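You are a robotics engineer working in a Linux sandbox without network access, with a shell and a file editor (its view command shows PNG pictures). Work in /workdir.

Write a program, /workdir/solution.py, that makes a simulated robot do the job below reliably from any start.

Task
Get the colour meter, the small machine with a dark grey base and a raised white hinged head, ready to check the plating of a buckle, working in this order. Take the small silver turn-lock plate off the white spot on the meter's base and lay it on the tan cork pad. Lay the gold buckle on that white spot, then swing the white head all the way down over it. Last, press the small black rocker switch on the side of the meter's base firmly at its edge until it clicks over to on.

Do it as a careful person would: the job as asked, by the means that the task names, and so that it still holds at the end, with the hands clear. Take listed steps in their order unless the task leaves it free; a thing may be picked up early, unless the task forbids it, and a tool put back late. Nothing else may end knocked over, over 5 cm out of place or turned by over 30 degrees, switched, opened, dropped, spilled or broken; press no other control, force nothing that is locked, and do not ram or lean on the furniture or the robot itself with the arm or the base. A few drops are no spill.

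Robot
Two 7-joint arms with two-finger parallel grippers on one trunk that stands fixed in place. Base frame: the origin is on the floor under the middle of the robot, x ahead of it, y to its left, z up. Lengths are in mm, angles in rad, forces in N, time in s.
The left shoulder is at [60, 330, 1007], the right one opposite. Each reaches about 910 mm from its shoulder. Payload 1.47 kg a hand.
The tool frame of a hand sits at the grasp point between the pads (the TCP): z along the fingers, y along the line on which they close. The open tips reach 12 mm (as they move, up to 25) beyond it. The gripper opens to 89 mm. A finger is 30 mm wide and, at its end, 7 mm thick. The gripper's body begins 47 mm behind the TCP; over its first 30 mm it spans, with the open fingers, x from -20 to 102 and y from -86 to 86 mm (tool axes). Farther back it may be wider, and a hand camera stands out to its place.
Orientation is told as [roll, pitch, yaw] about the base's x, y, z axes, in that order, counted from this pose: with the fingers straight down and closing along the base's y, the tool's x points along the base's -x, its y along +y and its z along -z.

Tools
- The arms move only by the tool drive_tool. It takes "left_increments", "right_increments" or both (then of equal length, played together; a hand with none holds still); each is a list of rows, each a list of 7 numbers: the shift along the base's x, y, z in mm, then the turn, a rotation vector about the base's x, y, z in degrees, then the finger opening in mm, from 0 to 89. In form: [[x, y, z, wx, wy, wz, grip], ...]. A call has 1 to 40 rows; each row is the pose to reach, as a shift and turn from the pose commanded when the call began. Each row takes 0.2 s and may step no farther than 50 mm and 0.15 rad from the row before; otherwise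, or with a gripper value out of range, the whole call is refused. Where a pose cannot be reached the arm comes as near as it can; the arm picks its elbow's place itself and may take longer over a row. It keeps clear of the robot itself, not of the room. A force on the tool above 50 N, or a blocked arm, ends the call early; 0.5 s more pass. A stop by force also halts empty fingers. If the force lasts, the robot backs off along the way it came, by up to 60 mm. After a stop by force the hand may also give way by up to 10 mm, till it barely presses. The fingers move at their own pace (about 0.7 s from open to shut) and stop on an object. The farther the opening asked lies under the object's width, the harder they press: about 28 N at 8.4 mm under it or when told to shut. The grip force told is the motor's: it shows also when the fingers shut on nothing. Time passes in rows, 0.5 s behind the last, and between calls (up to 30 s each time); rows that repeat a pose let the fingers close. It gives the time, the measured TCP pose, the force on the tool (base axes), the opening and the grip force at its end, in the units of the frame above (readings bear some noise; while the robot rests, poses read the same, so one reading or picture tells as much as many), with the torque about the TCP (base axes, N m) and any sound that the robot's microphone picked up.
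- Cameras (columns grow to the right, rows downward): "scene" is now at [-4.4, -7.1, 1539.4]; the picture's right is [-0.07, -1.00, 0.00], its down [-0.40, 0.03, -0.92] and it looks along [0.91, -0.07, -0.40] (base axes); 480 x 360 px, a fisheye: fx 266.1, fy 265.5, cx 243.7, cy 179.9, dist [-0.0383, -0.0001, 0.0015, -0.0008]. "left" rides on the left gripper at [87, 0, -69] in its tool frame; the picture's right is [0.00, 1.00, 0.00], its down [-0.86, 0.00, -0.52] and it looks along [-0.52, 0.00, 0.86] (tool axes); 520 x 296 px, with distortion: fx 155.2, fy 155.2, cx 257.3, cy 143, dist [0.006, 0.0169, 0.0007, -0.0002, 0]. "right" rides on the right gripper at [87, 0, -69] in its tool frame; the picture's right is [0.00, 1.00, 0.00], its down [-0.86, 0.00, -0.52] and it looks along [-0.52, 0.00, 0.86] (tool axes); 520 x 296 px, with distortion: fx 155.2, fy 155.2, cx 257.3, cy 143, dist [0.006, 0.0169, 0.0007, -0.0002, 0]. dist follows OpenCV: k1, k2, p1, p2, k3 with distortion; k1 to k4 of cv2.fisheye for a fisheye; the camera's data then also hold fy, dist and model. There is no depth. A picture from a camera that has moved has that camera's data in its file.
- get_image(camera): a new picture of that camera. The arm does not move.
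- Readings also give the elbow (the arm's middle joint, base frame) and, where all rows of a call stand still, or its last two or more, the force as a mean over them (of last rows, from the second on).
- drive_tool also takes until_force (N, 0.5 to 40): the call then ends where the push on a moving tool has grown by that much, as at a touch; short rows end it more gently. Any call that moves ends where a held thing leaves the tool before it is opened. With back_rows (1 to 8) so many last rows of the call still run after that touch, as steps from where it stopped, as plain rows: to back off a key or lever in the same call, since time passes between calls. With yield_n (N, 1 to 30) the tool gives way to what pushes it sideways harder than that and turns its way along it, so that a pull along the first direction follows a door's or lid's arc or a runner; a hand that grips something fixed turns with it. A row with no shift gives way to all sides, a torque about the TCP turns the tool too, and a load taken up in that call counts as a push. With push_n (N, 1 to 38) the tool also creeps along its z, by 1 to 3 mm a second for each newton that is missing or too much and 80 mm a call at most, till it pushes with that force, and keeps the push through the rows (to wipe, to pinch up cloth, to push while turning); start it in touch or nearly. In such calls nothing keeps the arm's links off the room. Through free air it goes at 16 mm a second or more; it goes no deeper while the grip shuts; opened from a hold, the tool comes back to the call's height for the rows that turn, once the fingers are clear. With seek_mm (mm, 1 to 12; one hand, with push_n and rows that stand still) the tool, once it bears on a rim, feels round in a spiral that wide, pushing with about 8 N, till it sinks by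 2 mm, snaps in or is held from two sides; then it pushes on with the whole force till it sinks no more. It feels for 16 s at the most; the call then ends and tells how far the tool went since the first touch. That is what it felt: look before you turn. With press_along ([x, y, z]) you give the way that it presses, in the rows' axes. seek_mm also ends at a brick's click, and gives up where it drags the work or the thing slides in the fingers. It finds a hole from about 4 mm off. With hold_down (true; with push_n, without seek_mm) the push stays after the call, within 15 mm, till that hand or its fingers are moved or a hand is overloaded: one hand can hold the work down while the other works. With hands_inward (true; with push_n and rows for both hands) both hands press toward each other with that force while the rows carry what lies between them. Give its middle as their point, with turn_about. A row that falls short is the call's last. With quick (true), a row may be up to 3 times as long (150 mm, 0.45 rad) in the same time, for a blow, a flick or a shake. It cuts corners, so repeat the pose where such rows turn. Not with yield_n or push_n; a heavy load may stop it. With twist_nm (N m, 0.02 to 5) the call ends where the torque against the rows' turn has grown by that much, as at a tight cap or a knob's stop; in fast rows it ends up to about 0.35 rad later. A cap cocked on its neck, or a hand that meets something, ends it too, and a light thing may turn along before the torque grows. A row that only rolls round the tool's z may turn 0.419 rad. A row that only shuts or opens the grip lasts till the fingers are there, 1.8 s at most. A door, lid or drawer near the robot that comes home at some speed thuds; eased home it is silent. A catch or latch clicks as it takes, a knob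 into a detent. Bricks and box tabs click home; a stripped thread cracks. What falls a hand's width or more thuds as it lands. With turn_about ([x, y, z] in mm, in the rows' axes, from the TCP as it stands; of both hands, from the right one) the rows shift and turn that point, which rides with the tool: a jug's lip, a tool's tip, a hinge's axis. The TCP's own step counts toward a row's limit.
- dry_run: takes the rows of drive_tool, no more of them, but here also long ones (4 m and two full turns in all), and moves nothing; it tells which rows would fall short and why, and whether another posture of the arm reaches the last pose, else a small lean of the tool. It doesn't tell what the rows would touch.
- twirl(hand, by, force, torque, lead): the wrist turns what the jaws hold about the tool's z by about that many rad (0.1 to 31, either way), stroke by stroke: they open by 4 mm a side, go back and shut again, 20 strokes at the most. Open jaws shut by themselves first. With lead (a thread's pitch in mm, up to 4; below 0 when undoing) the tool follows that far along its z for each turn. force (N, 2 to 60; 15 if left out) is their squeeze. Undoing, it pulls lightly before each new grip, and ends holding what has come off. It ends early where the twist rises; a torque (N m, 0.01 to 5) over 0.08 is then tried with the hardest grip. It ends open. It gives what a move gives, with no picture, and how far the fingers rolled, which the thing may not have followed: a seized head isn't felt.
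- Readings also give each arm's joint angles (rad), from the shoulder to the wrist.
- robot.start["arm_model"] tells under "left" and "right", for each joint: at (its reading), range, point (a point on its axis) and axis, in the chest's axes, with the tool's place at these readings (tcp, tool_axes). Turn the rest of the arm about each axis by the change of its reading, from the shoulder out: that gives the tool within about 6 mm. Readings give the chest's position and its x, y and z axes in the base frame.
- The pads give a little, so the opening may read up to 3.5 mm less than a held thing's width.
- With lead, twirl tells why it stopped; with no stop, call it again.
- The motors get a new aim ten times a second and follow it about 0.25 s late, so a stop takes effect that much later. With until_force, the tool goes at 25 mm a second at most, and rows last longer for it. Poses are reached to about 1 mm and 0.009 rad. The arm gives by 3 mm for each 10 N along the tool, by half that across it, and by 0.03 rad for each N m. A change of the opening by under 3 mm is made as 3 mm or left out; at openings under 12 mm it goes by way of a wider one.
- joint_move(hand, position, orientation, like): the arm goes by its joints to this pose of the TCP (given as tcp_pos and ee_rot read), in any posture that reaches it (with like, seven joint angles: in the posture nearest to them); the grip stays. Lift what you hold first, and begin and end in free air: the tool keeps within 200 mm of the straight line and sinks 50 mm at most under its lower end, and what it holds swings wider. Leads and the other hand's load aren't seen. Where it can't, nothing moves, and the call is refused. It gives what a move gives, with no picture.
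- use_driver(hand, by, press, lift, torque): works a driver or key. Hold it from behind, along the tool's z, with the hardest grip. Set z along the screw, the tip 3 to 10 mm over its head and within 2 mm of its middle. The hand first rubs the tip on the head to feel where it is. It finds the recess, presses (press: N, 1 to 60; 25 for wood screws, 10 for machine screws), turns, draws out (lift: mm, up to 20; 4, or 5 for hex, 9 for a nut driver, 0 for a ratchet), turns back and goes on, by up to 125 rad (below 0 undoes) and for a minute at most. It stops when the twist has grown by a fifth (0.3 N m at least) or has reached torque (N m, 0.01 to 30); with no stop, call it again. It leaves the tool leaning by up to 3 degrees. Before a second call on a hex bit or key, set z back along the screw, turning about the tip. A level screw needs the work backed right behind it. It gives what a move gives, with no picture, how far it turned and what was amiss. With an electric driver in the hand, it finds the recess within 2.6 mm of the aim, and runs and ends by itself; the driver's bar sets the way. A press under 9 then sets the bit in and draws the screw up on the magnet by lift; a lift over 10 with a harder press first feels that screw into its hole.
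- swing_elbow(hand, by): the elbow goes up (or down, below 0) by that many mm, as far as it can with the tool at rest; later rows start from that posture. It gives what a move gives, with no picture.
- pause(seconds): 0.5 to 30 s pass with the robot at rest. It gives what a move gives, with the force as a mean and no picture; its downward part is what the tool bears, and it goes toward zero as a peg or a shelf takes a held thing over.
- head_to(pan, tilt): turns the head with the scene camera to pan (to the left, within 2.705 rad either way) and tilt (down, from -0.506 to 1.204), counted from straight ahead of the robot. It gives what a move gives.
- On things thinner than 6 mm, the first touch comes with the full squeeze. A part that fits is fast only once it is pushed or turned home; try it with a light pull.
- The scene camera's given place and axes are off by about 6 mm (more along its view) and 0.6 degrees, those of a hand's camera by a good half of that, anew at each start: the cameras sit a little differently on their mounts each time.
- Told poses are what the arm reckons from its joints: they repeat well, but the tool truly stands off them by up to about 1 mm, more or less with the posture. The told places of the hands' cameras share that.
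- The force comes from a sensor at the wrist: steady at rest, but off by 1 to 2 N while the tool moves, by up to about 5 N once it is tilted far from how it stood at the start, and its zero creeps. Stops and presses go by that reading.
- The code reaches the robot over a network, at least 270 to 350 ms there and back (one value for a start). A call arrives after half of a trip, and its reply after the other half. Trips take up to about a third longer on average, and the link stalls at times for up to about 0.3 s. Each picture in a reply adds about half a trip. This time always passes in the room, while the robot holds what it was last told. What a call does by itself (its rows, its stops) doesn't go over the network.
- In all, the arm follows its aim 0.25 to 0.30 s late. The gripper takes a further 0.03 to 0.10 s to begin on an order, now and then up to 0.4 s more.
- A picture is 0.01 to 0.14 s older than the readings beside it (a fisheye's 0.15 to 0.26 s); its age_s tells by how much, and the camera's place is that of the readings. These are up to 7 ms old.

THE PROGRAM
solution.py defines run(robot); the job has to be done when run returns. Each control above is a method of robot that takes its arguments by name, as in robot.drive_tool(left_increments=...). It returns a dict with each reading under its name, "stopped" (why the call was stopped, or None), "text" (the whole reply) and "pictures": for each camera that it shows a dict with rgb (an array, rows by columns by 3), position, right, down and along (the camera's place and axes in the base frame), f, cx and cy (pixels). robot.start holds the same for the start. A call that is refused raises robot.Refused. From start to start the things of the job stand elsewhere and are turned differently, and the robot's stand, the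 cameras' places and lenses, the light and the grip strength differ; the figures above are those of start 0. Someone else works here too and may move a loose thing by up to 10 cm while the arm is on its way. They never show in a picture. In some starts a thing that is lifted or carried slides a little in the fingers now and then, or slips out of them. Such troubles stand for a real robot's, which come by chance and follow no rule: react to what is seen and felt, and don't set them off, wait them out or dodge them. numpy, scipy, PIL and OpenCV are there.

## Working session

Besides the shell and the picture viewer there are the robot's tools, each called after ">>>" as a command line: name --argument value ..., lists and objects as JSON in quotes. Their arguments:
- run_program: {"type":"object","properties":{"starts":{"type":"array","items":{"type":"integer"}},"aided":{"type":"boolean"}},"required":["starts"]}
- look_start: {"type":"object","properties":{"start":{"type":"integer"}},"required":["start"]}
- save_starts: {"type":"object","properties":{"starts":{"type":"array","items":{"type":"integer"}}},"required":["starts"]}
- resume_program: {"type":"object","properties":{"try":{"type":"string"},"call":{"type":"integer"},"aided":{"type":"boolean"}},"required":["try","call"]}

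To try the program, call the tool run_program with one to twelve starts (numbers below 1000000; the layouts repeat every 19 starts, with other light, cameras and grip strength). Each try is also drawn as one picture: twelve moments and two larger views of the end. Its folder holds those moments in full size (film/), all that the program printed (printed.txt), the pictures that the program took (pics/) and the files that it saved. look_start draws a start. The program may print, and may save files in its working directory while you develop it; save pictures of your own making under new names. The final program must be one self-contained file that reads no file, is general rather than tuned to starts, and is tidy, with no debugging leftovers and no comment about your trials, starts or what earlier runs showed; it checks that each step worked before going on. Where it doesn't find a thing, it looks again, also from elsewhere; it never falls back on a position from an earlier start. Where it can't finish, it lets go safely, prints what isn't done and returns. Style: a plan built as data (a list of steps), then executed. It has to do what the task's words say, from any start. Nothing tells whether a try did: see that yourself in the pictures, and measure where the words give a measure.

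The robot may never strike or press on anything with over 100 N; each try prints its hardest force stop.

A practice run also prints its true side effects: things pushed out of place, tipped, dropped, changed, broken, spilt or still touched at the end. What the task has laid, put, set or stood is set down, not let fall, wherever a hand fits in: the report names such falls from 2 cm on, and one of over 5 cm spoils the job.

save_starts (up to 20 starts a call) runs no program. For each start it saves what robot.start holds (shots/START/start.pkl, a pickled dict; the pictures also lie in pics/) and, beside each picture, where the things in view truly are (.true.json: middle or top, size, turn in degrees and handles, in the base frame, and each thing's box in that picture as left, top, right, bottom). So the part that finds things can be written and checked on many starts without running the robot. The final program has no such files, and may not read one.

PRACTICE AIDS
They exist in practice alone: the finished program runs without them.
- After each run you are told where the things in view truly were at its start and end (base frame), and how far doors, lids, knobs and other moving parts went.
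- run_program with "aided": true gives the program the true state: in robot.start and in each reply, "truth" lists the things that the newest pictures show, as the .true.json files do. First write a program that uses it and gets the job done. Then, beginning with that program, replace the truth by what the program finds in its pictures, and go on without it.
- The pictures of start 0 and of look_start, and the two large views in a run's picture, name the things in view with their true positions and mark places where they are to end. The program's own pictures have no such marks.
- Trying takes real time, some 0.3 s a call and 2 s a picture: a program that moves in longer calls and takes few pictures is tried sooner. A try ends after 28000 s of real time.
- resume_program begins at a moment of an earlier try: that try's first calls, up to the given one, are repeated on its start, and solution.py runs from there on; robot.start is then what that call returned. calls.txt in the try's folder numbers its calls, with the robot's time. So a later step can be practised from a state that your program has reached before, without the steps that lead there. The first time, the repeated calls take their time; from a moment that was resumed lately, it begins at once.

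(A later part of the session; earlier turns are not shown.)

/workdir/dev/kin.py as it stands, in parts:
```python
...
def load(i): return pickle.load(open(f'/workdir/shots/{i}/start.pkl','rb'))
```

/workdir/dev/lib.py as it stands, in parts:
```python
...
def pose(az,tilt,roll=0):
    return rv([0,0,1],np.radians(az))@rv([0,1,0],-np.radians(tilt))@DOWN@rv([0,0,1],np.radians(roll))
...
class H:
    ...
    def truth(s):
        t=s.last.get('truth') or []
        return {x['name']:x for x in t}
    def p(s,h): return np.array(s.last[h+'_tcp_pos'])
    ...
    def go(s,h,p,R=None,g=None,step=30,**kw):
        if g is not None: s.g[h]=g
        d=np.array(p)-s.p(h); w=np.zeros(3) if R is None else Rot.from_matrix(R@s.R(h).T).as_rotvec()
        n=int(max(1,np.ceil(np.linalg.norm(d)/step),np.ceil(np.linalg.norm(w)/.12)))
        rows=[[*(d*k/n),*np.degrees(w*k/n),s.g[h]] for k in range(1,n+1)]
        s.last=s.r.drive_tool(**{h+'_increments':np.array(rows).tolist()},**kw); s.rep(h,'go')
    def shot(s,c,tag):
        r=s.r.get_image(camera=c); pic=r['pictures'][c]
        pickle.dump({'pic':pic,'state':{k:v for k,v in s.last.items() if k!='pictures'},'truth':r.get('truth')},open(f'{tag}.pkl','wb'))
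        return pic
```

```bash
cd /workdir; sed -e 's/ *the commanded pose now.*//; s/stop None//' runs/007_start7/printed.txt | cut -c1-900 | head -48
```

```text
jm left t 3.6 [280.0, 500.3, 1179.3] [0.004, -0.175, 1.045] F [-0.3, 0.3, -0.1] w 88.8 0.1 q [-0.199, -0.745, -0.197, 2.068, -0.248, 1.67, -2.492]  
jm right t 6.4 [280.2, -499.9, 1180.1] [-0.002, -0.174, -1.047] F [-0.1, 0.4, -0.6] w 88.8 0.1 q [-0.201, -0.744, -0.195, 2.066, -0.246, 1.67, -2.491]  
{'stopped': None, 'text': 'right hand would fall short: row 2 (row 2: the arm is stretched; short by 321.0 mm and 0.0 rad; no clear posture reaches the last pose from here)', 'right hand would fall short': 'row 2 (row 2: the arm is stretched; short by 321.0 mm and 0.0 rad; no clear posture reaches the last pose from here)', 'truth': [{'name': 'turn-lock plate', 'centre': [735.0, 100.0, 1033.0], 'size': [42.0, 28.0, 17.0], 'yaw': -90.0, 'tilt': 0, 'foot_top_z': [1025.0, 1042.0]}, {'name': 'cork pad', 'centre': [699.0, -157.0, 1004.0], 'size': [120.0, 90.0, 8.0], 'yaw': -138.0, 'tilt': 0, 'foot_top_z': [1000.0, 1008.0]}, {'name': 'buckle', 'centre': [695.0, 449.0, 1002.0], 'size': [45.0, 37.0, 5.0], 'yaw': 53.0, 'tilt': 0, 'foot_top_z': [1000.0, 1005.0]}, {'name': 'colour meter stage', 'top': [735.0, 100.0, 1025.0], 'size': [100.0, 120.0], 'yaw': -180.0}, {'name': 'colour meter head', 'cen
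go right t 10.3 [449.9, -249.8, 1150.1] [0.0, -0.642, -0.176] F [-0.2, 0.4, -0.6] w 88.8 0.0 q [0.152, -0.703, 0.136, 2.363, -0.23, 0.906, -2.594]  
go right t 14.7 [675.1, 98.5, 1095.8] [0.002, -0.654, 0.143] F [0.0, 1.2, -0.6] w 60.1 0.0 q [0.426, 0.62, 0.436, 1.094, -0.717, 0.988, -2.309]  
go right t 16.4 [694.5, 101.2, 1073.9] [0.0, -0.651, 0.143] F [0.3, 1.1, -1.5] w 60.1 0.0 q [0.435, 0.698, 0.422, 1.028, -0.73, 0.972, -2.323]  
go right t 17.8 [734.0, 99.5, 1061.2] [0.0, -0.653, 0.143] F [-0.4, 1.1, -0.5] w 60.1 0.0 q [0.476, 0.887, 0.403, 0.744, -0.721, 1.03, -2.423]  
go right t 21.6 [734.2, 99.3, 1050.9] [0.0, -0.653, 0.143] F [-0.1, 0.9, 0.5] w 60.1 0.2 q [0.464, 0.873, 0.4, 0.798, -0.726, 0.995, -2.4] stop stopped in row 9 (right hand): the force on the tool changed by as much as was asked;
go right t 23.7 [734.1, 99.7, 1053.5] [0.002, -0.653, 0.142] F [0.2, 0.9, 2.0] w 43.2 26.9 q [0.466, 0.874, 0.4, 0.789, -0.724, 1.002, -2.403]  
go right t 24.8 [734.1, 99.7, 1053.5] [0.002, -0.653, 0.142] F [0.5, 1.1, 2.1] w 42.9 27.4 q [0.466, 0.874, 0.4, 0.789, -0.724, 1.002, -2.403]  
go right t 27.0 [723.8, 100.6, 1063.5] [0.002, -0.653, 0.142] F [-0.3, 1.0, -1.1] w 42.9 26.9 q [0.463, 0.829, 0.405, 0.836, -0.723, 1.007, -2.388]  
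{'name': 'turn-lock plate', 'centre': [725.0, 101.0, 1044.0], 'size': [42.0, 28.0, 17.0], 'yaw': -90.0, 'tilt': 0, 'foot_top_z': [1036.0, 1053.0]}
go right t 30.6 [695.3, -30.4, 1062.8] [0.002, -0.653, 0.142] F [-0.3, 0.8, -0.7] w 42.9 27.1 q [0.098, 0.391, 0.469, 1.546, -0.611, 0.691, -2.435]  
go right t 32.5 [699.2, -156.1, 1063.7] [0.003, -0.639, 0.0] F [-0.2, 0.9, -1.2] w 41.9 25.8 q [-0.096, 0.236, 0.438, 1.742, -0.485, 0.616, -2.527]  
go right t 36.8 [700.1, -157.4, 1038.1] [0.002, -0.641, 0.0] F [-0.3, 0.9, 0.3] w 41.9 25.7 q [-0.089, 0.257, 0.419, 1.785, -0.531, 0.557, -2.484] stop stopped in row 15 (right hand): the force on the tool changed by as much as was asked;
go right t 38.0 [700.1, -157.6, 1039.1] [0.002, -0.641, 0.0] F [-0.1, 0.7, -0.4] w 60.1 0.0 q [-0.089, 0.255, 0.421, 1.784, -0.529, 0.559, -2.485]  
go right t 40.2 [689.4, -158.2, 1099.0] [0.002, -0.641, 0.0] F [-0.1, 0.8, -0.4] w 60.1 0.0 q [-0.11, 0.182, 0.456, 1.71, -0.422, 0.689, -2.58]  
go right t 44.3 [450.7, -329.1, 1150.4] [0.0, -0.525, -0.352] F [-0.2, 0.7, -0.9] w 60.1 0.1 q [-0.169, -0.672, 0.199, 2.281, -0.068, 1.031, -2.751]  
az 53.0 37
go left t 46.9 [449.8, 329.4, 1150.0] [0.007, -0.522, 0.346] F [-1.1, 0.4, 0.4] w 52.8 0.1 q [0.091, -0.653, 0.021, 2.274, -0.248, 1.061, -2.611]  
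go left t 50.5 [695.0, 450.0, 1102.4] [-0.005, -0.611, 0.927] F [-1.2, 0.7, 0.4] w 52.8 0.1 q [-0.072, 0.265, 0.024, 1.504, -0.548, 1.019, -2.058]  
go left t 52.6 [694.6, 449.1, 1034.0] [-0.005, -0.611, 0.927] F [-1.1, 0.8, 0.4] w 52.8 0.0 q [-0.072, 0.284, 0.009, 1.663, -0.611, 0.862, -1.953]  
go left t 54.8 [694.8, 448.7, 1027.2] [-0.003, -0.611, 0.927] F [-1.4, 0.8, 1.4] w 52.8 0.1 q [-0.072, 0.29, 0.009, 1.672, -0.618, 0.85, -1.943] stop stopped in row 7 (left hand): the force on the tool changed by as much as was asked;
go left t 57.2 [695.0, 448.9, 1028.7] [-0.005, -0.612, 0.927] F [-0.9, 1.1, 3.2] w 37.0 27.9 q [-0.072, 0.288, 0.009, 1.672, -0.618, 0.852, -1.943]  
go left t 58.2 [695.0, 448.9, 1028.7] [-0.005, -0.612, 0.927] F [-0.8, 1.1, 3.1] w 37.0 27.5 q [-0.07, 0.288, 0.007, 1.672, -0.618, 0.852, -1.943]  
go left t 60.7 [695.8, 448.6, 1064.7] [-0.005, -0.612, 0.927] F [-1.0, 0.7, 0.2] w 37.0 27.4 q [-0.072, 0.274, 0.019, 1.595, -0.583, 0.932, -1.998]  
go left t 63.5 [695.6, 230.3, 1065.0] [-0.004, -0.611, 0.009] F [-0.3, 1.0, 0.2] w 37.0 27.7 q [-0.072, 0.157, 0.264, 1.82, -0.26, 0.579, -2.784]  
go left t 65.5 [694.5, 99.7, 1064.8] [-0.002, -0.611, 0.0] F [-0.6, 0.6, 0.3] w 37.0 27.7 q [0.141, 0.291, 0.297, 1.63, -0.483, 0.71, -2.454]  
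go left t 67.3 [734.5, 100.2, 1064.4] [-0.002, -0.612, 0.0] F [-0.8, 0.6, 0.2] w 37.0 27.9 q [0.15, 0.429, 0.29, 1.44, -0.49, 0.759, -2.494]  
go left t 70.3 [735.3, 99.9, 1054.1] [-0.002, -0.612, 0.0] F [-0.6, 0.7, 1.1] w 37.0 27.6 q [0.15, 0.435, 0.284, 1.461, -0.501, 0.735, -2.482] stop stopped in row 8 (left hand): the force on the tool changed by as much as was asked;
go left t 71.6 [735.3, 99.9, 1054.6] [-0.002, -0.612, 0.0] F [-0.6, 0.7, 0.4] w 52.8 0.2 q [0.15, 0.435, 0.284, 1.461, -0.501, 0.737, -2.482]  
go left t 72.8 [720.2, 100.2, 1069.7] [-0.003, -0.614, 0.0] F [-0.2, 0.1, 1.0] w 52.8 0.1 q [0.145, 0.375, 0.295, 1.503, -0.487, 0.75, -2.484]  
go left t 74.3 [645.2, 99.8, 1115.2] [-0.001, -0.614, 0.0] F [-0.8, 0.6, 0.5] w 52.8 0.0 q [0.126, 0.112, 0.335, 1.717, -0.408, 0.792, -2.484]  
go left t 76.5 [614.7, 100.0, 1223.9] [-0.004, -0.955, 0.002] F [-0.2, 0.7, 0.3] w 34.6 0.0 q [0.122, -0.129, 0.333, 1.855, -0.618, 0.607, -2.304]  
go left t 81.2 [663.0, 100.1, 1256.7] [0.888, -0.468, -1.218] F [-0.6, 0.8, 0.6] w 34.6 0.0 q [2.442, -0.819, -1.218, 1.545, -1.646, 1.361, -3.065]  
go left t 82.8 [662.8, 99.9, 1256.9] [0.888, -0.469, -1.218] F [-0.6, 0.9, 0.6] w 34.6 0.1 q [2.442, -0.819, -1.218, 1.545, -1.646, 1.361, -3.063]  
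go left t 85.2 [662.8, 99.9, 1256.9] [0.888, -0.469, -1.218] F [-0.6, 1.1, 0.6] w 13.9 0.1 q [2.442, -0.819, -1.218, 1.545, -1.646, 1.361, -3.063]  
go left t 86.4 [662.9, 99.6, 1256.9] [0.892, -0.468, -1.219] F [-0.8, 1.1, 0.5] w 13.9 0.0 q [2.402, -0.731, -1.278, 1.545, -1.555, 1.276, -3.06]  
   >> left hand out of reach, approached as far as the arm can: row 1 (row 1: joint 7 at its end (1 is at the shoulder); short by 3.0 mm and 0.035 rad)
[('colour meter head', 64.2), ('colour meter switch', -7.0)]
go left t 87.4 [664.2, 101.5, 1256.9] [0.892, -0.468, -1.217] F [-0.6, 1.1, 0.5] w 13.9 0.0 q [2.389, -0.705, -1.299, 1.543, -1.525, 1.246, -3.063]  
   >> left hand out of reach, approached as far as the arm can: row 1 (row 1: joint 7 at its end (1 is at the shoulder); short by 3.0 mm and 0.035 rad)
[('colour meter head', 64.2), ('colour meter switch', -7.0)]
go left t 88.4 [664.1, 100.9, 1255.8] [0.892, -0.468, -1.219] F [-0.5, 1.1, 0.5] w 13.9 0.0 q [2.395, -0.723, -1.286, 1.546, -1.545, 1.262, -3.061]  
   >> left hand out of reach, approached as far as the arm can: row 1 (row 1: joint 7 at its end (1 is at the shoulder); short by 3.0 mm and 0.035 rad)
[('colour meter head', 64.2), ('colour meter switch', -7.0)]
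go left t 89.7 [664.4, 102.7, 1253.7] [0.896, -0.459, -1.22] F [-0.8, 0.9, 0.6] w 13.9 0.0 q [2.412, -0.771, -1.253, 1.553, -1.6, 1.309, -3.065]  
   >> left hand out of reach, approached as far as the arm can: row 2 (row 2: joint 7 at its end (1 is at the shoulder); short by 6.0 mm and 0.052 rad)
```

```bash
cd /workdir; cat > dev/mont.py <<'EOF'
import sys,cv2,numpy as np,pickle
run=sys.argv[1]; o=[]
for n in sys.argv[2:]:
    if n.endswith('.png'): im=cv2.imread(f'{run}/pics/{n}')
    else: im=pickle.load(open(f'{run}/{n}.pkl','rb'))['pic']['rgb'][...,::-1]
    if im.shape[0]==296: im=im[::-1,::-1]
    else: im=cv2.resize(im,(395,296))
    t=np.zeros((296,520,3),np.uint8); t[:,:im.shape[1]]=im; cv2.putText(t,n,(3,290),0,.5,(0,255,0),1); o.append(t)
while len(o)%3: o.append(o[0]*0)
cv2.imwrite('/workdir/pics/z.png',np.vstack([np.hstack(o[i:i+3]) for i in range(0,len(o),3)]))
EOF
python3 dev/mont.py runs/007_start7 s0 p0 p1 s1 p3 p4 p5 b0 b3 b4 s2 b5
```

```text
(no output)
```

View /workdir/pics/z.png

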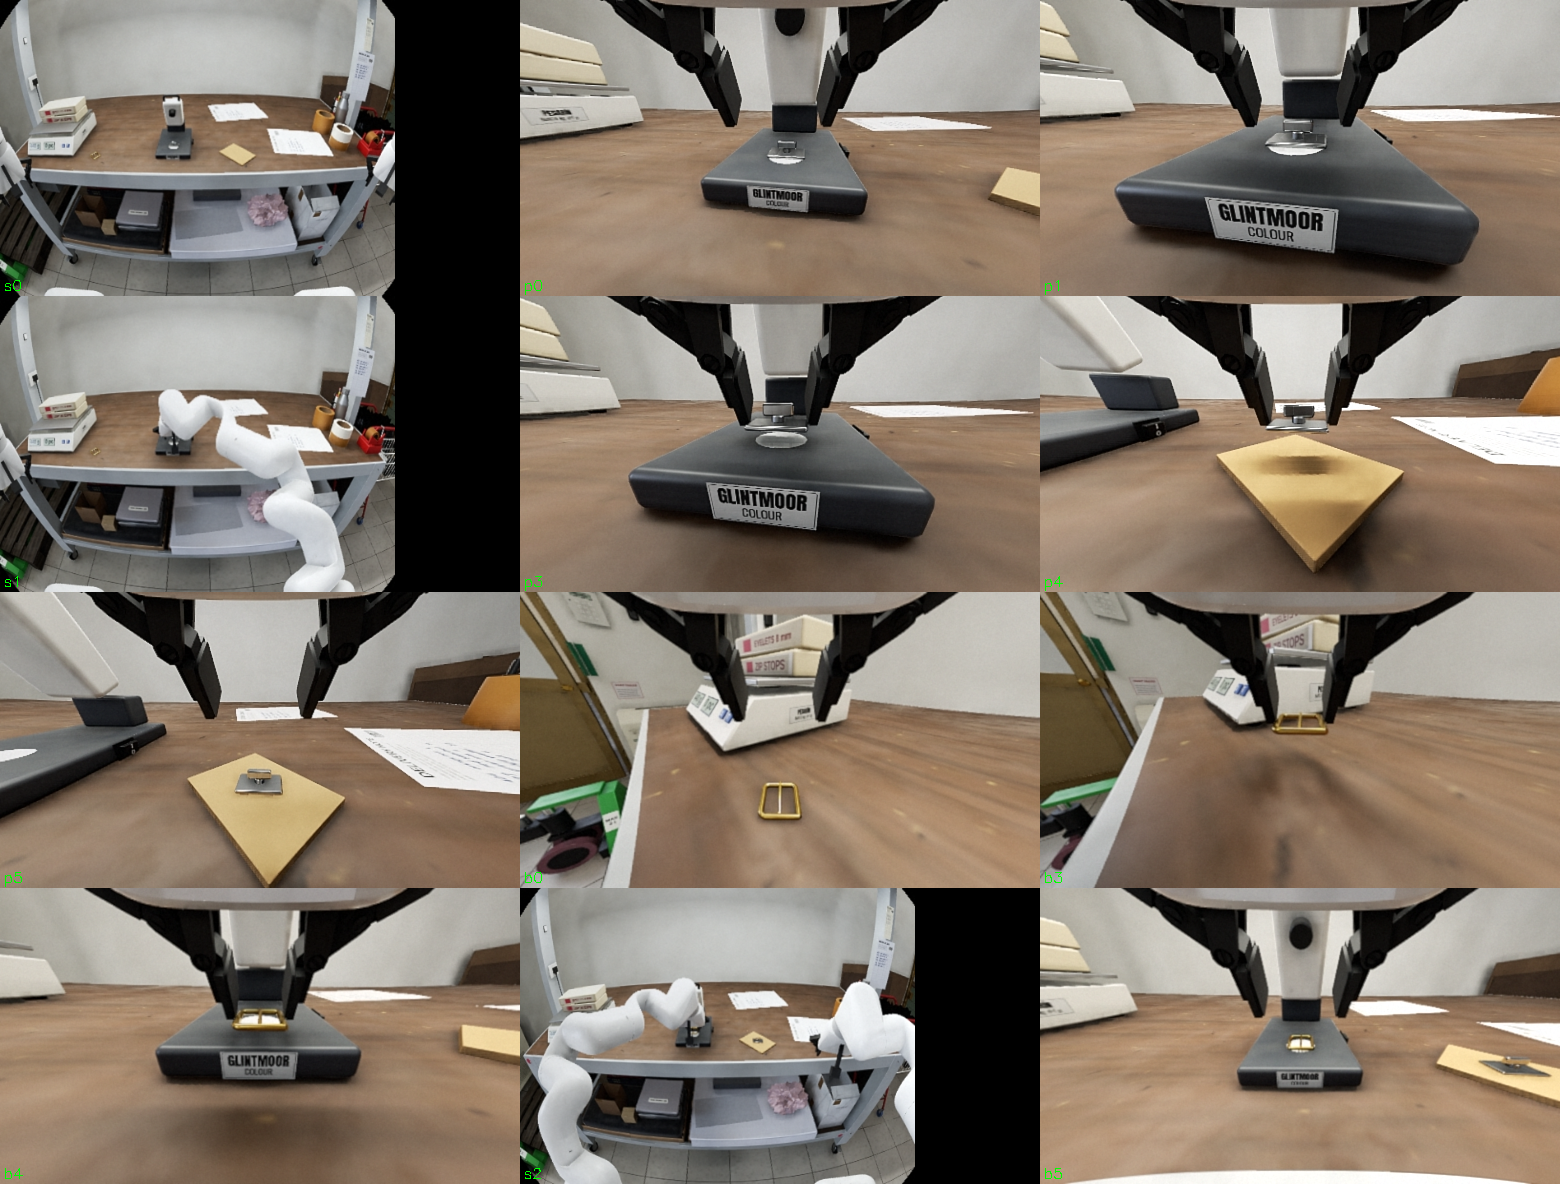

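```bash
cd /workdir; python3 -c "
import pickle
for n in 's0 p0 p1 s1 p2 p3 p4 p5 b0 b3 b4 s2 b5 h0 h1 s3'.split():
    d=pickle.load(open(f'runs/007_start7/{n}.pkl','rb')); print(n,[(t['name'],t.get('now'),t.get('centre'),t.get('tilt')) for t in d['truth'] if t['name'] in('colour meter head','buckle')])
"; cat runs/007_start7/calls.txt | sed -n 45,56p
cat > dev/ex5.py <<'EOF'
def snd(h): 
    for l in h.last['text'].split('\n'):
        if not any(l.startswith(k) for k in ('left_','right_','time','chest','head pan','left j','right j')): print('   >>',l)
def tr(h): print([ (t['name'],t.get('now'),t['centre']) for t in h.r.get_image(camera='left').get('truth',[]) if t['name'] in('colour meter head','buckle','colour meter switch','colour meter')])
def run(robot):
    h=H(robot); T=h.truth()
    h.last=robot.pause(seconds=.5)
    S=np.array([735,100,1025.])
    piv=S+[105,0,55]
    bar=lambda a: piv+180*np.array([-np.cos(np.radians(a-4.5)),0,np.sin(np.radians(a-4.5))])
    R=pose(0,55,-90); 
    h.go('left',S+[-120,0,200],pose(0,55),g=35)
    h.go('left',bar(64.5)-70*R[:,2],R); h.shot('left','h0')
    h.go('left',bar(64.5)-12*R[:,2],R,until_force=5); h.shot('left','h1'); h.shot('scene','s3')
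    h.go('left',h.p('left'),g=14); tr(h)
    for a in [60,56,50,40,30,20,10,5,2,0,-2]:
        h.go('left',bar(a)-12*R[:,2],R,step=4,until_force=15); snd(h); print(a); tr(h)
        if a in (30,0): h.shot('left','h%d'%a)
    h.go('left',h.p('left'),g=35); h.go('left',h.p('left')-60*R[:,2]); h.shot('left','h3'); h.shot('scene','s4'); tr(h)
    h.go('left',[450,330,1200],pose(20,30))
    R=pose(45,45,-90)
    tips=np.array([[x,y,24.2] for x in(-15,15) for y in (-7,7)])@R.T; c=tips[np.argmax(tips[:,1])]; print(c, R)
    W=S+[45,-78,-6]
    h.go('right',W-c+[-60,-100,100],pose(20,45,0),g=0)
    h.go('right',W-c+[-30,-60,80],R,g=0); h.shot('right','w0')
    h.go('right',W-c+[0,-12,0]); h.shot('right','w1')
    for f in [3,8,14,3]:
        h.go('right',W-c+[0,10,0],step=2,until_force=f); snd(h)
        print([ (t['name'],t['now']) for t in h.r.get_image(camera='right').get('truth',[]) if 'now' in t])
        h.go('right',W-c+[0,-12,0])
    h.shot('right','w2')
    h.go('right',W-c+[-30,-60,80]); h.shot('right','w3')
EOF
cat dev/lib.py dev/ex5.py > solution.py
```

```text
s0 [('buckle', None, [695.0, 449.0, 1002.0], 0), ('colour meter head', 64.5, [801.0, 100.0, 1148.0], None)]
p0 [('buckle', None, [695.0, 449.0, 1002.0], 0), ('colour meter head', 64.5, [801.0, 100.0, 1148.0], None)]
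p1 [('buckle', None, [695.0, 449.0, 1002.0], 0), ('colour meter head', 64.5, [801.0, 100.0, 1148.0], None)]
s1 [('buckle', None, [695.0, 449.0, 1002.0], 0), ('colour meter head', 64.5, [801.0, 100.0, 1148.0], None)]
p2 [('buckle', None, [695.0, 449.0, 1002.0], 0), ('colour meter head', 64.3, [801.0, 100.0, 1148.0], None)]
p3 [('buckle', None, [695.0, 449.0, 1002.0], 0), ('colour meter head', 64.3, [801.0, 100.0, 1148.0], None)]
p4 [('buckle', None, [695.0, 449.0, 1002.0], 0), ('colour meter head', 64.3, [801.0, 100.0, 1148.0], None)]
p5 [('buckle', None, [695.0, 449.0, 1002.0], 0), ('colour meter head', 64.3, [801.0, 100.0, 1148.0], None)]
b0 [('buckle', None, [695.0, 449.0, 1002.0], 0), ('colour meter head', 64.3, [801.0, 100.0, 1148.0], None)]
b3 [('buckle', None, [696.0, 449.0, 1038.0], 0), ('colour meter head', 64.3, [801.0, 100.0, 1148.0], None)]
b4 [('buckle', None, [694.0, 100.0, 1038.0], 0), ('colour meter head', 64.3, [801.0, 100.0, 1148.0], None)]
s2 [('buckle', None, [735.0, 100.0, 1038.0], 0), ('colour meter head', 64.3, [801.0, 100.0, 1148.0], None)]
b5 [('buckle', None, [735.0, 100.0, 1027.0], 0), ('colour meter head', 64.2, [801.0, 100.0, 1148.0], None)]
h0 [('buckle', None, [735.0, 100.0, 1027.0], 0), ('colour meter head', 64.2, [801.0, 100.0, 1148.0], None)]
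h1 [('buckle', None, [735.0, 100.0, 1027.0], 0), ('colour meter head', 64.2, [801.0, 100.0, 1148.0], None)]
s3 [('buckle', None, [735.0, 100.0, 1027.0], 0), ('colour meter head', 64.2, [801.0, 100.0, 1148.0], None)]
45 71.6 s drive_tool
46 72.8 s drive_tool
47 74.3 s drive_tool
48 74.7 s get_image
49 76.5 s drive_tool
50 81.2 s drive_tool
51 81.6 s get_image
52 82.8 s drive_tool
53 83.1 s get_image
54 83.5 s get_image
55 85.2 s drive_tool
56 86.4 s drive_tool
```

>>> resume_program --try "007_start7" --call 48 --aided true

```text
start 7: the program ran to its end; ended at 157 s after 59 calls; force stops 0; side effects: none; picture: runs/008_start7/film.png
truly, at the start (base frame, mm): turn-lock plate middle [735.0, 100.0, 1033.0], turned -90.0 degrees; cork pad middle [699.0, -157.0, 1004.0], turned -138.0 degrees; buckle middle [695.0, 449.0, 1002.0], turned 53.0 degrees; colour meter stage top [735.0, 100.0, 1025.0], turned -180.0 degrees; colour meter head middle [801.0, 100.0, 1148.0], turned to 64.5 degrees (shut 0.0, open 65.0)
truly, at the end (base frame, mm): turn-lock plate middle [702.0, -159.0, 1016.0], turned -94.0 degrees; cork pad middle [699.0, -158.0, 1004.0], turned -139.0 degrees; buckle middle [735.0, 100.0, 1027.0], turned 0.0 degrees; colour meter stage top [735.0, 100.0, 1025.0], turned -180.0 degrees; colour meter head middle [761.0, 100.0, 1077.0], turned to 2.0 degrees (shut 0.0, open 65.0); colour meter switch middle [780.0, 24.0, 1013.0], turned to 7.0 degrees (shut -7.0, open 7.0); colour meter middle [775.0, 100.0, 1037.0], turned -90.0 degrees; order sheet middle [1120.0, -220.0, 1000.0], its own corners [[1042.0, -384.0, 1000.0], [1249.0, -348.0, 1000.0], [1198.0, -56.0, 1000.0], [991.0, -92.0, 1000.0]], 100% lying open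; order sheet middle [800.0, -480.0, 1000.0], its own corners [[680.0, -617.0, 1000.0], [889.0, -639.0, 1000.0], [920.0, -343.0, 1000.0], [711.0, -321.0, 1000.0]], 100% lying open
truly, parts that move: colour meter head turns from 0 (shut) to 65 (open) degrees: 64.5 at the start, 1.8 to 64.5 on the way, 2 at the end; counting scale pan slides from -2 (shut) to 12 (open) mm: 0.5 at the start, 0.5 to 0.5 on the way, 0.5 at the end; colour meter switch turns from -7 (shut) to 7 (open) degrees: -7 at the start, -7 to 7 on the way, 7 at the end
, -3.053] stop None 
go right t 132.7 [775.7, -17.1, 1031.5] [-0.475, -0.722, 1.128] F [0.3, 0.4, 0.4] w 0.0 21.8 q [-0.401, 1.241, 1.564, 1.335, -1.698, 0.911, -2.998] stop None 
go right t 136.5 [775.0, 2.3, 1031.6] [-0.476, -0.723, 1.129] F [-0.4, -0.1, 0.6] w 0.0 22.5 q [-0.346, 1.232, 1.543, 1.293, -1.696, 0.909, -2.986] stop stopped in row 12 (right hand): the force on the tool changed by as much as was asked; the commanded pose now lies on the row's line, as far along as the tool got 
   >> stopped in row 12 (right hand): the force on the tool changed by as much as was asked; the commanded pose now lies on the row's line, as far along as the tool got
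[('colour meter head', 2.0), ('colour meter switch', -7.0)]
go right t 138.2 [774.7, -17.2, 1030.6] [-0.477, -0.723, 1.127] F [0.2, 0.7, 0.3] w 0.0 22.0 q [-0.407, 1.225, 1.546, 1.344, -1.682, 0.895, -2.991] stop None 
go right t 141.4 [776.3, 3.5, 1032.5] [-0.478, -0.725, 1.124] F [0.4, -2.2, 2.4] w 0.0 22.1 q [-0.337, 1.218, 1.524, 1.285, -1.684, 0.901, -2.979] stop None 
[('colour meter head', 2.0), ('colour meter switch', 7.0)]
go right t 143.6 [774.7, -14.4, 1030.1] [-0.477, -0.723, 1.129] F [0.0, 1.1, 0.0] w 0.0 22.1 q [-0.398, 1.234, 1.553, 1.339, -1.693, 0.902, -2.991] stop None 
go right t 146.7 [775.6, 3.9, 1032.1] [-0.477, -0.723, 1.124] F [0.2, -1.9, 1.2] w 0.0 22.1 q [-0.337, 1.227, 1.534, 1.285, -1.691, 0.908, -2.983] stop None 
[('colour meter head', 2.0), ('colour meter switch', 7.0)]
go right t 149.0 [774.0, -13.1, 1030.6] [-0.475, -0.723, 1.128] F [-0.2, 0.9, -0.1] w 0.0 21.7 q [-0.396, 1.218, 1.536, 1.337, -1.677, 0.89, -2.988] stop None 
go right t 152.1 [775.2, 3.1, 1032.2] [-0.477, -0.724, 1.129] F [-0.1, 0.6, 0.9] w 0.0 22.4 q [-0.34, 1.215, 1.518, 1.29, -1.674, 0.894, -2.985] stop stopped in row 10 (right hand): the force on the tool changed by as much as was asked; the commanded pose now lies on the row's line, as far along as the tool got 
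   >> stopped in row 10 (right hand): the force on the tool changed by as much as was asked; the commanded pose now lies on the row's line, as far along as the tool got
[('colour meter head', 2.0), ('colour meter switch', 6.9)]
go right t 154.4 [774.6, -17.0, 1030.1] [-0.475, -0.722, 1.127] F [-0.2, 1.0, 0.0] w 0.0 21.9 q [-0.405, 1.208, 1.522, 1.344, -1.66, 0.876, -2.991] stop None 
go right t 156.5 [744.7, -64.2, 1110.0] [-0.475, -0.723, 1.129] F [-0.4, 1.2, -0.2] w 0.0 22.0 q [-0.583, 1.098, 1.669, 1.454, -1.522, 0.967, -3.056] stop None
```

```bash
cd /workdir; d=$(ls -d runs/* | tail -1); echo $d; sed -e 's/ *the commanded pose now.*//; s/stop None//; s/colour meter//g; s/stopped in row.*asked/TOUCH/' $d/printed.txt | cut -c1-230 | head -70; python3 dev/mont.py $d h0 h1 s3 h30 h0 h3 s4 w0 w1 w2 w3
```

```text
runs/008_start7
go left t 78.0 [614.5, 100.0, 1224.4] [-0.002, -0.956, 0.0] F [-0.5, 0.9, 0.6] w 34.6 0.0 q [0.122, -0.129, 0.333, 1.855, -0.621, 0.607, -2.3]  
go left t 81.9 [692.6, 99.4, 1276.8] [-0.957, 0.003, 1.576] F [-0.8, 1.0, 0.6] w 34.6 0.0 q [0.141, 0.159, 0.333, 1.401, -0.614, 0.773, -0.855]  
go left t 85.5 [740.6, 99.7, 1242.7] [-0.957, -0.007, 1.566] F [-0.7, 0.9, 0.5] w 34.6 0.0 q [0.15, 0.309, 0.312, 1.306, -0.665, 0.719, -0.857]  
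go left t 87.9 [740.4, 99.8, 1242.8] [-0.957, -0.007, 1.566] F [-0.6, 0.9, 0.6] w 13.9 0.1 q [0.15, 0.307, 0.312, 1.307, -0.665, 0.719, -0.857]  
[('buckle', None, [735.0, 100.0, 1027.0]), (' head', 64.2, [801.0, 100.0, 1148.0]), (' switch', -7.0, [780.0, 24.0, 1012.0]), ('', None, [775.0, 100.0, 1037.0])]
go left t 90.2 [728.6, 101.0, 1234.6] [-0.965, 0.002, 1.576] F [-0.6, 1.0, 0.7] w 13.9 0.1 q [0.145, 0.253, 0.304, 1.403, -0.682, 0.674, -0.805]  
60
[('buckle', None, [735.0, 100.0, 1027.0]), (' head', 60.4, [796.0, 100.0, 1145.0]), (' switch', -7.0, [780.0, 24.0, 1012.0]), ('', None, [775.0, 100.0, 1037.0])]
go left t 92.2 [718.1, 99.4, 1229.0] [-0.958, 0.002, 1.565] F [-0.5, 0.9, 0.6] w 13.9 0.1 q [0.138, 0.216, 0.307, 1.463, -0.672, 0.654, -0.801]  
56
[('buckle', None, [735.0, 100.0, 1027.0]), (' head', 56.7, [792.0, 100.0, 1142.0]), (' switch', -7.0, [780.0, 24.0, 1012.0]), ('', None, [775.0, 100.0, 1037.0])]
go left t 94.6 [703.8, 100.3, 1214.1] [-0.956, 0.002, 1.576] F [-0.7, 1.1, 0.8] w 13.9 0.1 q [0.138, 0.162, 0.3, 1.564, -0.7, 0.618, -0.745]  
50
[('buckle', None, [735.0, 100.0, 1027.0]), (' head', 48.9, [784.0, 100.0, 1135.0]), (' switch', -7.0, [780.0, 24.0, 1012.0]), ('', None, [775.0, 100.0, 1037.0])]
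go left t 97.5 [683.4, 99.7, 1191.8] [-0.967, 0.0, 1.565] F [-0.6, 0.9, 0.3] w 13.9 0.4 q [0.136, 0.089, 0.29, 1.712, -0.749, 0.539, -0.672]  
40
[('buckle', None, [735.0, 100.0, 1027.0]), (' head', 39.3, [776.0, 100.0, 1125.0]), (' switch', -7.0, [780.0, 24.0, 1012.0]), ('', None, [775.0, 100.0, 1037.0])]
go left t 100.4 [667.7, 99.9, 1164.1] [-0.958, 0.0, 1.576] F [-0.8, 0.6, -0.1] w 13.9 0.2 q [0.14, 0.049, 0.283, 1.817, -0.81, 0.499, -0.581]  
30
[('buckle', None, [735.0, 100.0, 1027.0]), (' head', 29.1, [769.0, 100.0, 1113.0]), (' switch', -7.0, [780.0, 24.0, 1012.0]), ('', None, [775.0, 100.0, 1037.0])]
go left t 103.7 [656.8, 100.2, 1134.8] [-0.956, 0.002, 1.567] F [-0.9, 0.7, -1.0] w 13.9 0.5 q [0.138, 0.028, 0.274, 1.911, -0.89, 0.436, -0.49]  
20
[('buckle', None, [735.0, 100.0, 1027.0]), (' head', 19.0, [764.0, 100.0, 1100.0]), (' switch', -7.0, [780.0, 24.0, 1012.0]), ('', None, [775.0, 100.0, 1037.0])]
go left t 106.9 [650.9, 100.1, 1104.2] [-0.958, -0.004, 1.573] F [-1.0, 0.8, -1.1] w 14.5 1.2 q [0.141, 0.037, 0.267, 1.969, -1.019, 0.401, -0.354]  
10
[('buckle', None, [735.0, 100.0, 1027.0]), (' head', 9.0, [762.0, 100.0, 1087.0]), (' switch', -7.0, [780.0, 24.0, 1012.0]), ('', None, [775.0, 100.0, 1037.0])]
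go left t 109.1 [650.6, 99.9, 1089.2] [-0.96, -0.004, 1.573] F [-1.3, 0.7, 0.3] w 13.9 0.3 q [0.143, 0.051, 0.262, 1.984, -1.089, 0.384, -0.286]  
5
[('buckle', None, [735.0, 100.0, 1027.0]), (' head', 4.2, [761.0, 100.0, 1080.0]), (' switch', -7.0, [780.0, 24.0, 1012.0]), ('', None, [775.0, 100.0, 1037.0])]
go left t 111.0 [650.6, 100.0, 1078.7] [-0.962, 0.007, 1.573] F [-0.6, 1.0, 0.9] w 13.9 0.1 q [0.143, 0.061, 0.255, 1.997, -1.138, 0.365, -0.23]  
2
[('buckle', None, [735.0, 100.0, 1027.0]), (' head', 2.0, [761.0, 100.0, 1077.0]), (' switch', -7.0, [780.0, 24.0, 1012.0]), ('', None, [775.0, 100.0, 1037.0])]
go left t 112.7 [650.6, 99.8, 1076.7] [-0.967, 0.002, 1.563] F [-0.3, 1.3, 4.9] w 14.5 2.3 q [0.143, 0.065, 0.253, 2.0, -1.166, 0.356, -0.213]  
0
[('buckle', None, [735.0, 100.0, 1027.0]), (' head', 1.9, [761.0, 100.0, 1077.0]), (' switch', -7.0, [780.0, 24.0, 1012.0]), ('', None, [775.0, 100.0, 1037.0])]
go left t 115.0 [651.6, 99.6, 1074.5] [-0.974, 0.005, 1.573] F [0.1, 1.0, 12.7] w 15.5 5.2 q [0.147, 0.07, 0.25, 1.997, -1.199, 0.36, -0.175]  
-2
[('buckle', None, [735.0, 100.0, 1027.0]), (' head', 1.8, [761.0, 100.0, 1077.0]), (' switch', -7.0, [780.0, 24.0, 1012.0]), ('', None, [775.0, 100.0, 1037.0])]
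go left t 117.5 [652.1, 99.5, 1075.3] [-0.977, 0.009, 1.572] F [-0.6, 1.0, 0.6] w 35.3 0.1 q [0.147, 0.07, 0.25, 1.997, -1.204, 0.356, -0.168]  
go left t 118.9 [601.6, 100.3, 1097.0] [-0.955, -0.005, 1.574] F [-0.5, 0.9, 0.6] w 35.3 0.0 q [0.168, -0.108, 0.269, 2.133, -1.028, 0.398, -0.295]  
[('buckle', None, [735.0, 100.0, 1027.0]), (' head', 2.0, [761.0, 100.0, 1077.0]), (' switch', -7.0, [780.0, 24.0, 1012.0]), ('', None, [775.0, 100.0, 1037.0])]
go left t 123.5 [449.8, 329.7, 1199.9] [0.002, -0.52, 0.344] F [-0.4, 0.1, 0.1] w 35.3 0.0 q [0.525, -0.641, -0.243, 2.089, -0.471, 1.267, -2.45]  
[  4.99339828  26.20660172 -12.16223664] [[ 7.07106781e-01 -5.00000000e-01  5.00000000e-01]
 [-7.07106781e-01 -5.00000000e-01  5.00000000e-01]
 [-1.57009246e-16 -7.07106781e-01 -7.07106781e-01]]
go right t 127.6 [714.5, -105.2, 1131.3] [0.0, -0.784, 0.347] F [-0.1, 0.9, 0.1] w 0.0 22.1 q [-0.044, 0.234, 0.412, 1.66, -0.159, 0.485, -3.06]  
go right t 130.4 [723.1, -92.0, 1125.0] [-0.477, -0.723, 1.128] F [-0.3, 0.8, 0.3] w 0.0 22.4 q [-0.702, 1.133, 1.787, 1.566, -1.546, 1.031, -3.053]  
go right t 132.7 [775.7, -17.1, 1031.5] [-0.475, -0.722, 1.128] F [0.3, 0.4, 0.4] w 0.0 21.8 q [-0.401, 1.241, 1.564, 1.335, -1.698, 0.911, -2.998]  
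go right t 136.5 [775.0, 2.3, 1031.6] [-0.476, -0.723, 1.129] F [-0.4, -0.1, 0.6] w 0.0 22.5 q [-0.346, 1.232, 1.543, 1.293, -1.696, 0.909, -2.986] stop TOUCH;
   >> TOUCH;
[(' head', 2.0), (' switch', -7.0)]
go right t 138.2 [774.7, -17.2, 1030.6] [-0.477, -0.723, 1.127] F [0.2, 0.7, 0.3] w 0.0 22.0 q [-0.407, 1.225, 1.546, 1.344, -1.682, 0.895, -2.991]  
go right t 141.4 [776.3, 3.5, 1032.5] [-0.478, -0.725, 1.124] F [0.4, -2.2, 2.4] w 0.0 22.1 q [-0.337, 1.218, 1.524, 1.285, -1.684, 0.901, -2.979]  
[(' head', 2.0), (' switch', 7.0)]
go right t 143.6 [774.7, -14.4, 1030.1] [-0.477, -0.723, 1.129] F [0.0, 1.1, 0.0] w 0.0 22.1 q [-0.398, 1.234, 1.553, 1.339, -1.693, 0.902, -2.991]  
go right t 146.7 [775.6, 3.9, 1032.1] [-0.477, -0.723, 1.124] F [0.2, -1.9, 1.2] w 0.0 22.1 q [-0.337, 1.227, 1.534, 1.285, -1.691, 0.908, -2.983]  
[(' head', 2.0), (' switch', 7.0)]
go right t 149.0 [774.0, -13.1, 1030.6] [-0.475, -0.723, 1.128] F [-0.2, 0.9, -0.1] w 0.0 21.7 q [-0.396, 1.218, 1.536, 1.337, -1.677, 0.89, -2.988]  
go right t 152.1 [775.2, 3.1, 1032.2] [-0.477, -0.724, 1.129] F [-0.1, 0.6, 0.9] w 0.0 22.4 q [-0.34, 1.215, 1.518, 1.29, -1.674, 0.894, -2.985] stop TOUCH;
   >> TOUCH;
[(' head', 2.0), (' switch', 6.9)]
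go right t 154.4 [774.6, -17.0, 1030.1] [-0.475, -0.722, 1.127] F [-0.2, 1.0, 0.0] w 0.0 21.9 q [-0.405, 1.208, 1.522, 1.344, -1.66, 0.876, -2.991]  
go right t 156.5 [744.7, -64.2, 1110.0] [-0.475, -0.723, 1.129] F [-0.4, 1.2, -0.2] w 0.0 22.0 q [-0.583, 1.098, 1.669, 1.454, -1.522, 0.967, -3.056]  
```

View /workdir/pics/z.png

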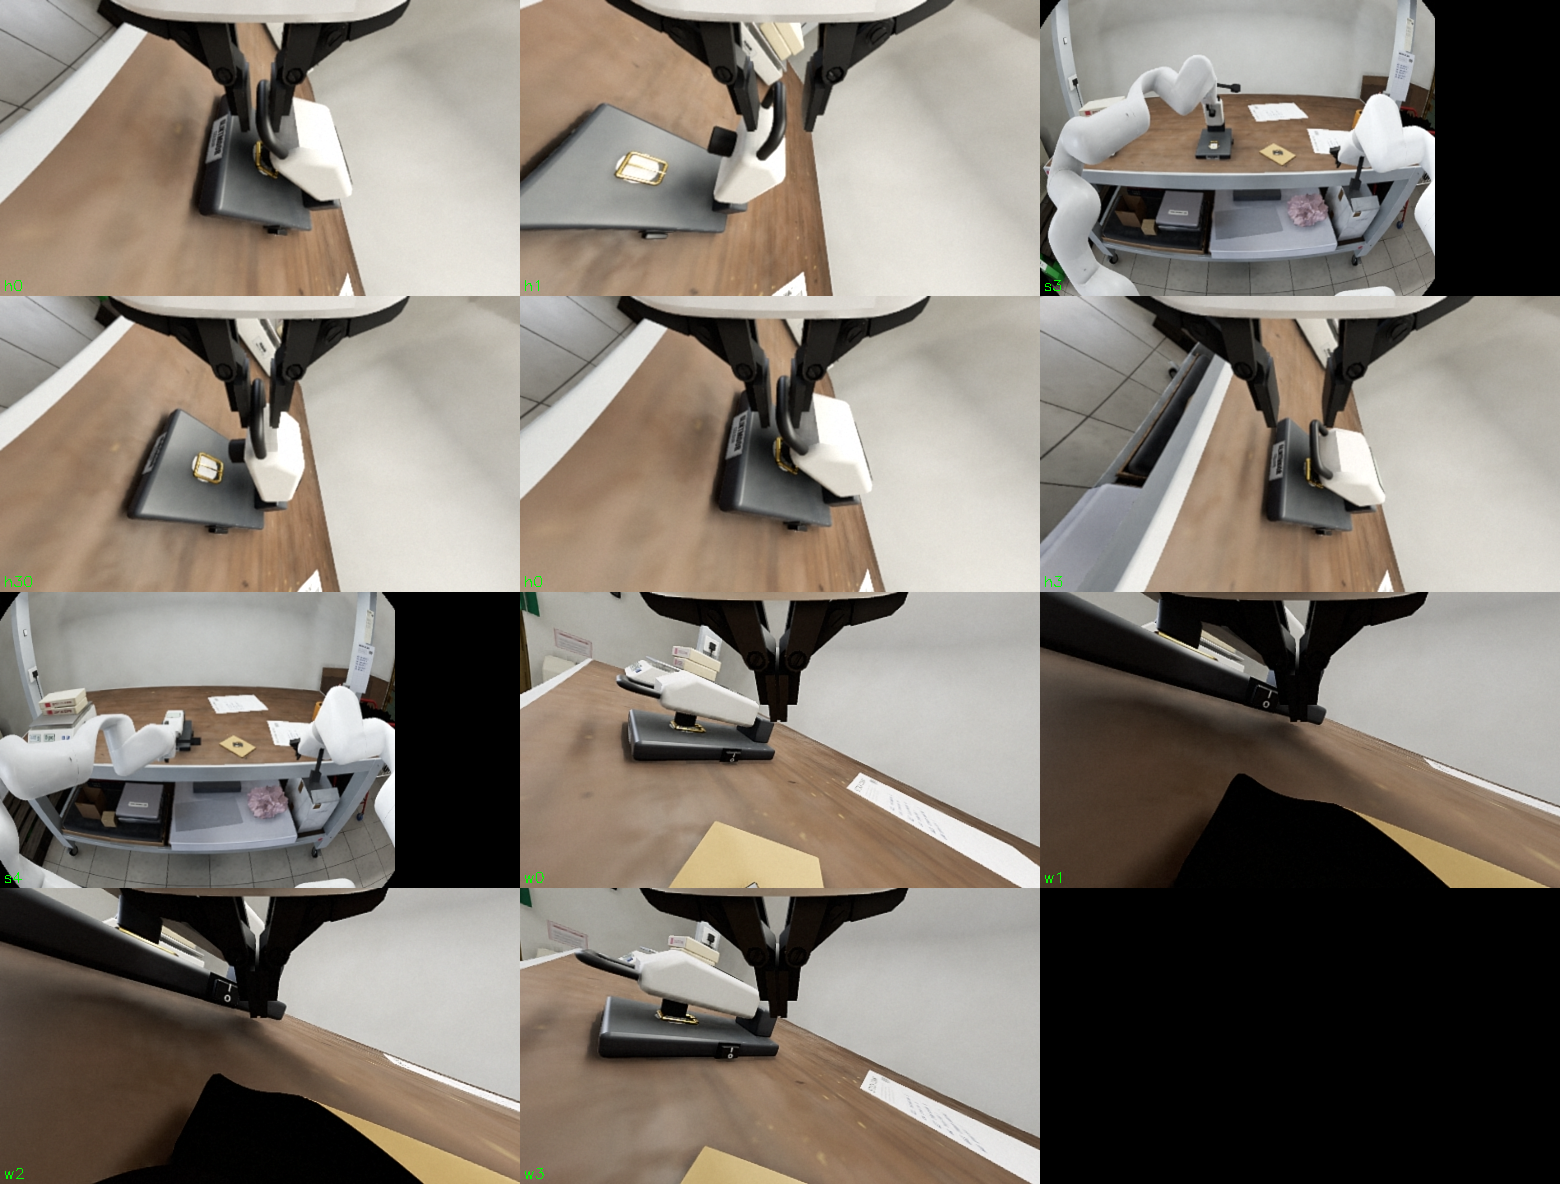

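```bash
cd /workdir; grep -n "123.5" runs/008_start7/calls.txt; cat > dev/ex6.py <<'EOF'
def snd(h): 
    print('   keys',[k for k in h.last if not k.startswith(('left','right_'))][2:], [k for k in h.last if k.startswith('right_')][8:], h.last['right_moment'])
    for l in h.last['text'].split('\n'):
        if not any(l.startswith(k) for k in ('left_','right_','time','chest','head pan','left j','right j','stopped in')): print('   >>',l)
def tr(h): print([ (t['name'],t.get('now'),t['centre']) for t in h.r.get_image(camera='right').get('truth',[]) if t['name'] in('colour meter head','buckle','colour meter switch','colour meter')])
def run(robot):
    h=H(robot); T=h.truth()
    h.last=robot.pause(seconds=.5)
    S=np.array([735,100,1025.])
    R=pose(45,45,90)
    tips=np.array([[x,y,24.2] for x in(-15,15) for y in (-7,7)])@R.T; c=tips[np.argmax(tips[:,1])]; print(c)
    W=S+[45,-78,-6]
    h.go('right',W-c+[-60,-100,100],pose(20,45,60),g=0)
    h.go('right',W-c+[-10,-50,60],R,g=0); h.shot('right','w0')
    h.go('right',W-c+[0,-12,0]); h.shot('right','w1')
    for i,f in enumerate([1.5,1.5,2.5,4,6,12,1.5,1.5,20]):
        h.go('right',W-c+[0,15,0],step=1,until_force=f); snd(h); tr(h)
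        h.go('right',W-c+[0,-6,0]); snd(h)
    h.go('right',W-c+[0,-12,0]); h.shot('right','w2')
    h.go('right',W-c+[-10,-50,60]); h.shot('right','w3')
EOF
cat dev/lib.py dev/ex6.py > solution.py
```

```text
87:87 123.5 s drive_tool
```

>>> resume_program --try "008_start7" --call 87 --aided true

```text
start 7: the program ran to its end; ended at 184 s after 37 calls; force stops 0; side effects: none; picture: runs/009_start7/film.png
truly, at the start (base frame, mm): turn-lock plate middle [735.0, 100.0, 1033.0], turned -90.0 degrees; cork pad middle [699.0, -157.0, 1004.0], turned -138.0 degrees; buckle middle [695.0, 449.0, 1002.0], turned 53.0 degrees; colour meter stage top [735.0, 100.0, 1025.0], turned -180.0 degrees; colour meter head middle [801.0, 100.0, 1148.0], turned to 64.5 degrees (shut 0.0, open 65.0)
truly, at the end (base frame, mm): turn-lock plate middle [701.0, -158.0, 1016.0], turned -94.0 degrees; cork pad middle [699.0, -157.0, 1004.0], turned -138.0 degrees; buckle middle [736.0, 108.0, 1027.0], turned 0.0 degrees; colour meter stage top [736.0, 108.0, 1025.0], turned -180.0 degrees; colour meter head middle [763.0, 109.0, 1077.0], turned to 2.0 degrees (shut 0.0, open 65.0); colour meter switch middle [782.0, 33.0, 1013.0], turned to 7.0 degrees (shut -7.0, open 7.0); colour meter middle [776.0, 109.0, 1037.0], turned -90.0 degrees; order sheet middle [1120.0, -220.0, 1000.0], its own corners [[1042.0, -384.0, 1000.0], [1249.0, -348.0, 1000.0], [1198.0, -56.0, 1000.0], [991.0, -92.0, 1000.0]], 100% lying open; order sheet middle [800.0, -480.0, 1000.0], its own corners [[680.0, -617.0, 1000.0], [889.0, -639.0, 1000.0], [920.0, -343.0, 1000.0], [711.0, -321.0, 1000.0]], 100% lying open
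truly, parts that move: colour meter head turns from 0 (shut) to 65 (open) degrees: 64.5 at the start, 1.8 to 64.5 on the way, 2 at the end; colour meter switch turns from -7 (shut) to 7 (open) degrees: -7 at the start, -7 to 7 on the way, 7 at the end
 1037.0])]
go right t 168.0 [775.1, -10.7, 1031.7] [0.789, 0.0, -0.787] F [-0.1, 0.9, 0.5] w 0.0 22.0 q [0.016, 0.693, 0.518, 1.304, 0.026, 0.485, -2.068] stop None 
   keys ['time', "right joints allow a turn about the tool's z of", 'chest position', 'chest axes', 'head pan, tilt', 'truth', 'pictures'] [] [-0.16, 0.02, -0.09]
go right t 172.3 [775.0, 4.2, 1031.2] [0.789, 0.002, -0.785] F [-0.3, 0.0, 0.6] w 0.0 21.9 q [0.056, 0.714, 0.499, 1.267, 0.007, 0.492, -2.037] stop stopped in row 17 (right hand): the force on the tool changed by as much as was asked; the commanded pose now lies on the row's line, as far along as the tool got 
   keys ['time', "right joints allow a turn about the tool's z of", 'chest position', 'chest axes', 'head pan, tilt', 'stopped in row 17 (right hand)', 'truth', 'pictures'] [] [-0.13, 0.0, -0.08]
[('buckle', None, [736.0, 107.0, 1027.0]), ('colour meter head', 2.0, [762.0, 108.0, 1077.0]), ('colour meter switch', 7.0, [781.0, 32.0, 1013.0]), ('colour meter', None, [776.0, 108.0, 1037.0])]
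go right t 173.8 [773.3, -8.6, 1030.4] [0.789, 0.003, -0.784] F [0.3, 0.8, 0.8] w 0.0 22.5 q [0.014, 0.693, 0.524, 1.309, 0.024, 0.482, -2.066] stop None 
   keys ['time', "right joints allow a turn about the tool's z of", 'chest position', 'chest axes', 'head pan, tilt', 'truth', 'pictures'] [] [-0.13, 0.09, -0.03]
go right t 178.7 [776.7, 6.2, 1031.7] [0.787, -0.002, -0.787] F [-2.2, -4.2, 0.7] w 0.0 21.6 q [0.066, 0.723, 0.494, 1.248, -0.003, 0.501, -2.026] stop None 
   keys ['time', "right joints allow a turn about the tool's z of", 'chest position', 'chest axes', 'head pan, tilt', 'truth', 'pictures'] [] [-0.16, 0.0, -0.04]
[('buckle', None, [736.0, 108.0, 1027.0]), ('colour meter head', 2.0, [763.0, 109.0, 1077.0]), ('colour meter switch', 7.0, [782.0, 33.0, 1013.0]), ('colour meter', None, [776.0, 109.0, 1037.0])]
go right t 180.3 [774.5, -7.1, 1031.2] [0.789, 0.002, -0.785] F [0.1, 0.7, 0.8] w 0.0 21.9 q [0.021, 0.698, 0.52, 1.299, 0.016, 0.485, -2.058] stop None 
   keys ['time', "right joints allow a turn about the tool's z of", 'chest position', 'chest axes', 'head pan, tilt', 'truth', 'pictures'] [] [-0.17, 0.07, -0.05]
go right t 181.5 [775.4, -16.0, 1031.4] [0.789, 0.002, -0.785] F [-0.2, 0.8, 0.4] w 0.0 22.0 q [-0.003, 0.693, 0.532, 1.311, 0.024, 0.485, -2.077] stop None 
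go right t 183.6 [764.7, -55.0, 1091.3] [0.789, 0.002, -0.785] F [-0.3, 0.5, 0.6] w 0.0 22.0 q [-0.11, 0.576, 0.586, 1.326, 0.075, 0.602, -2.119] stop None
```

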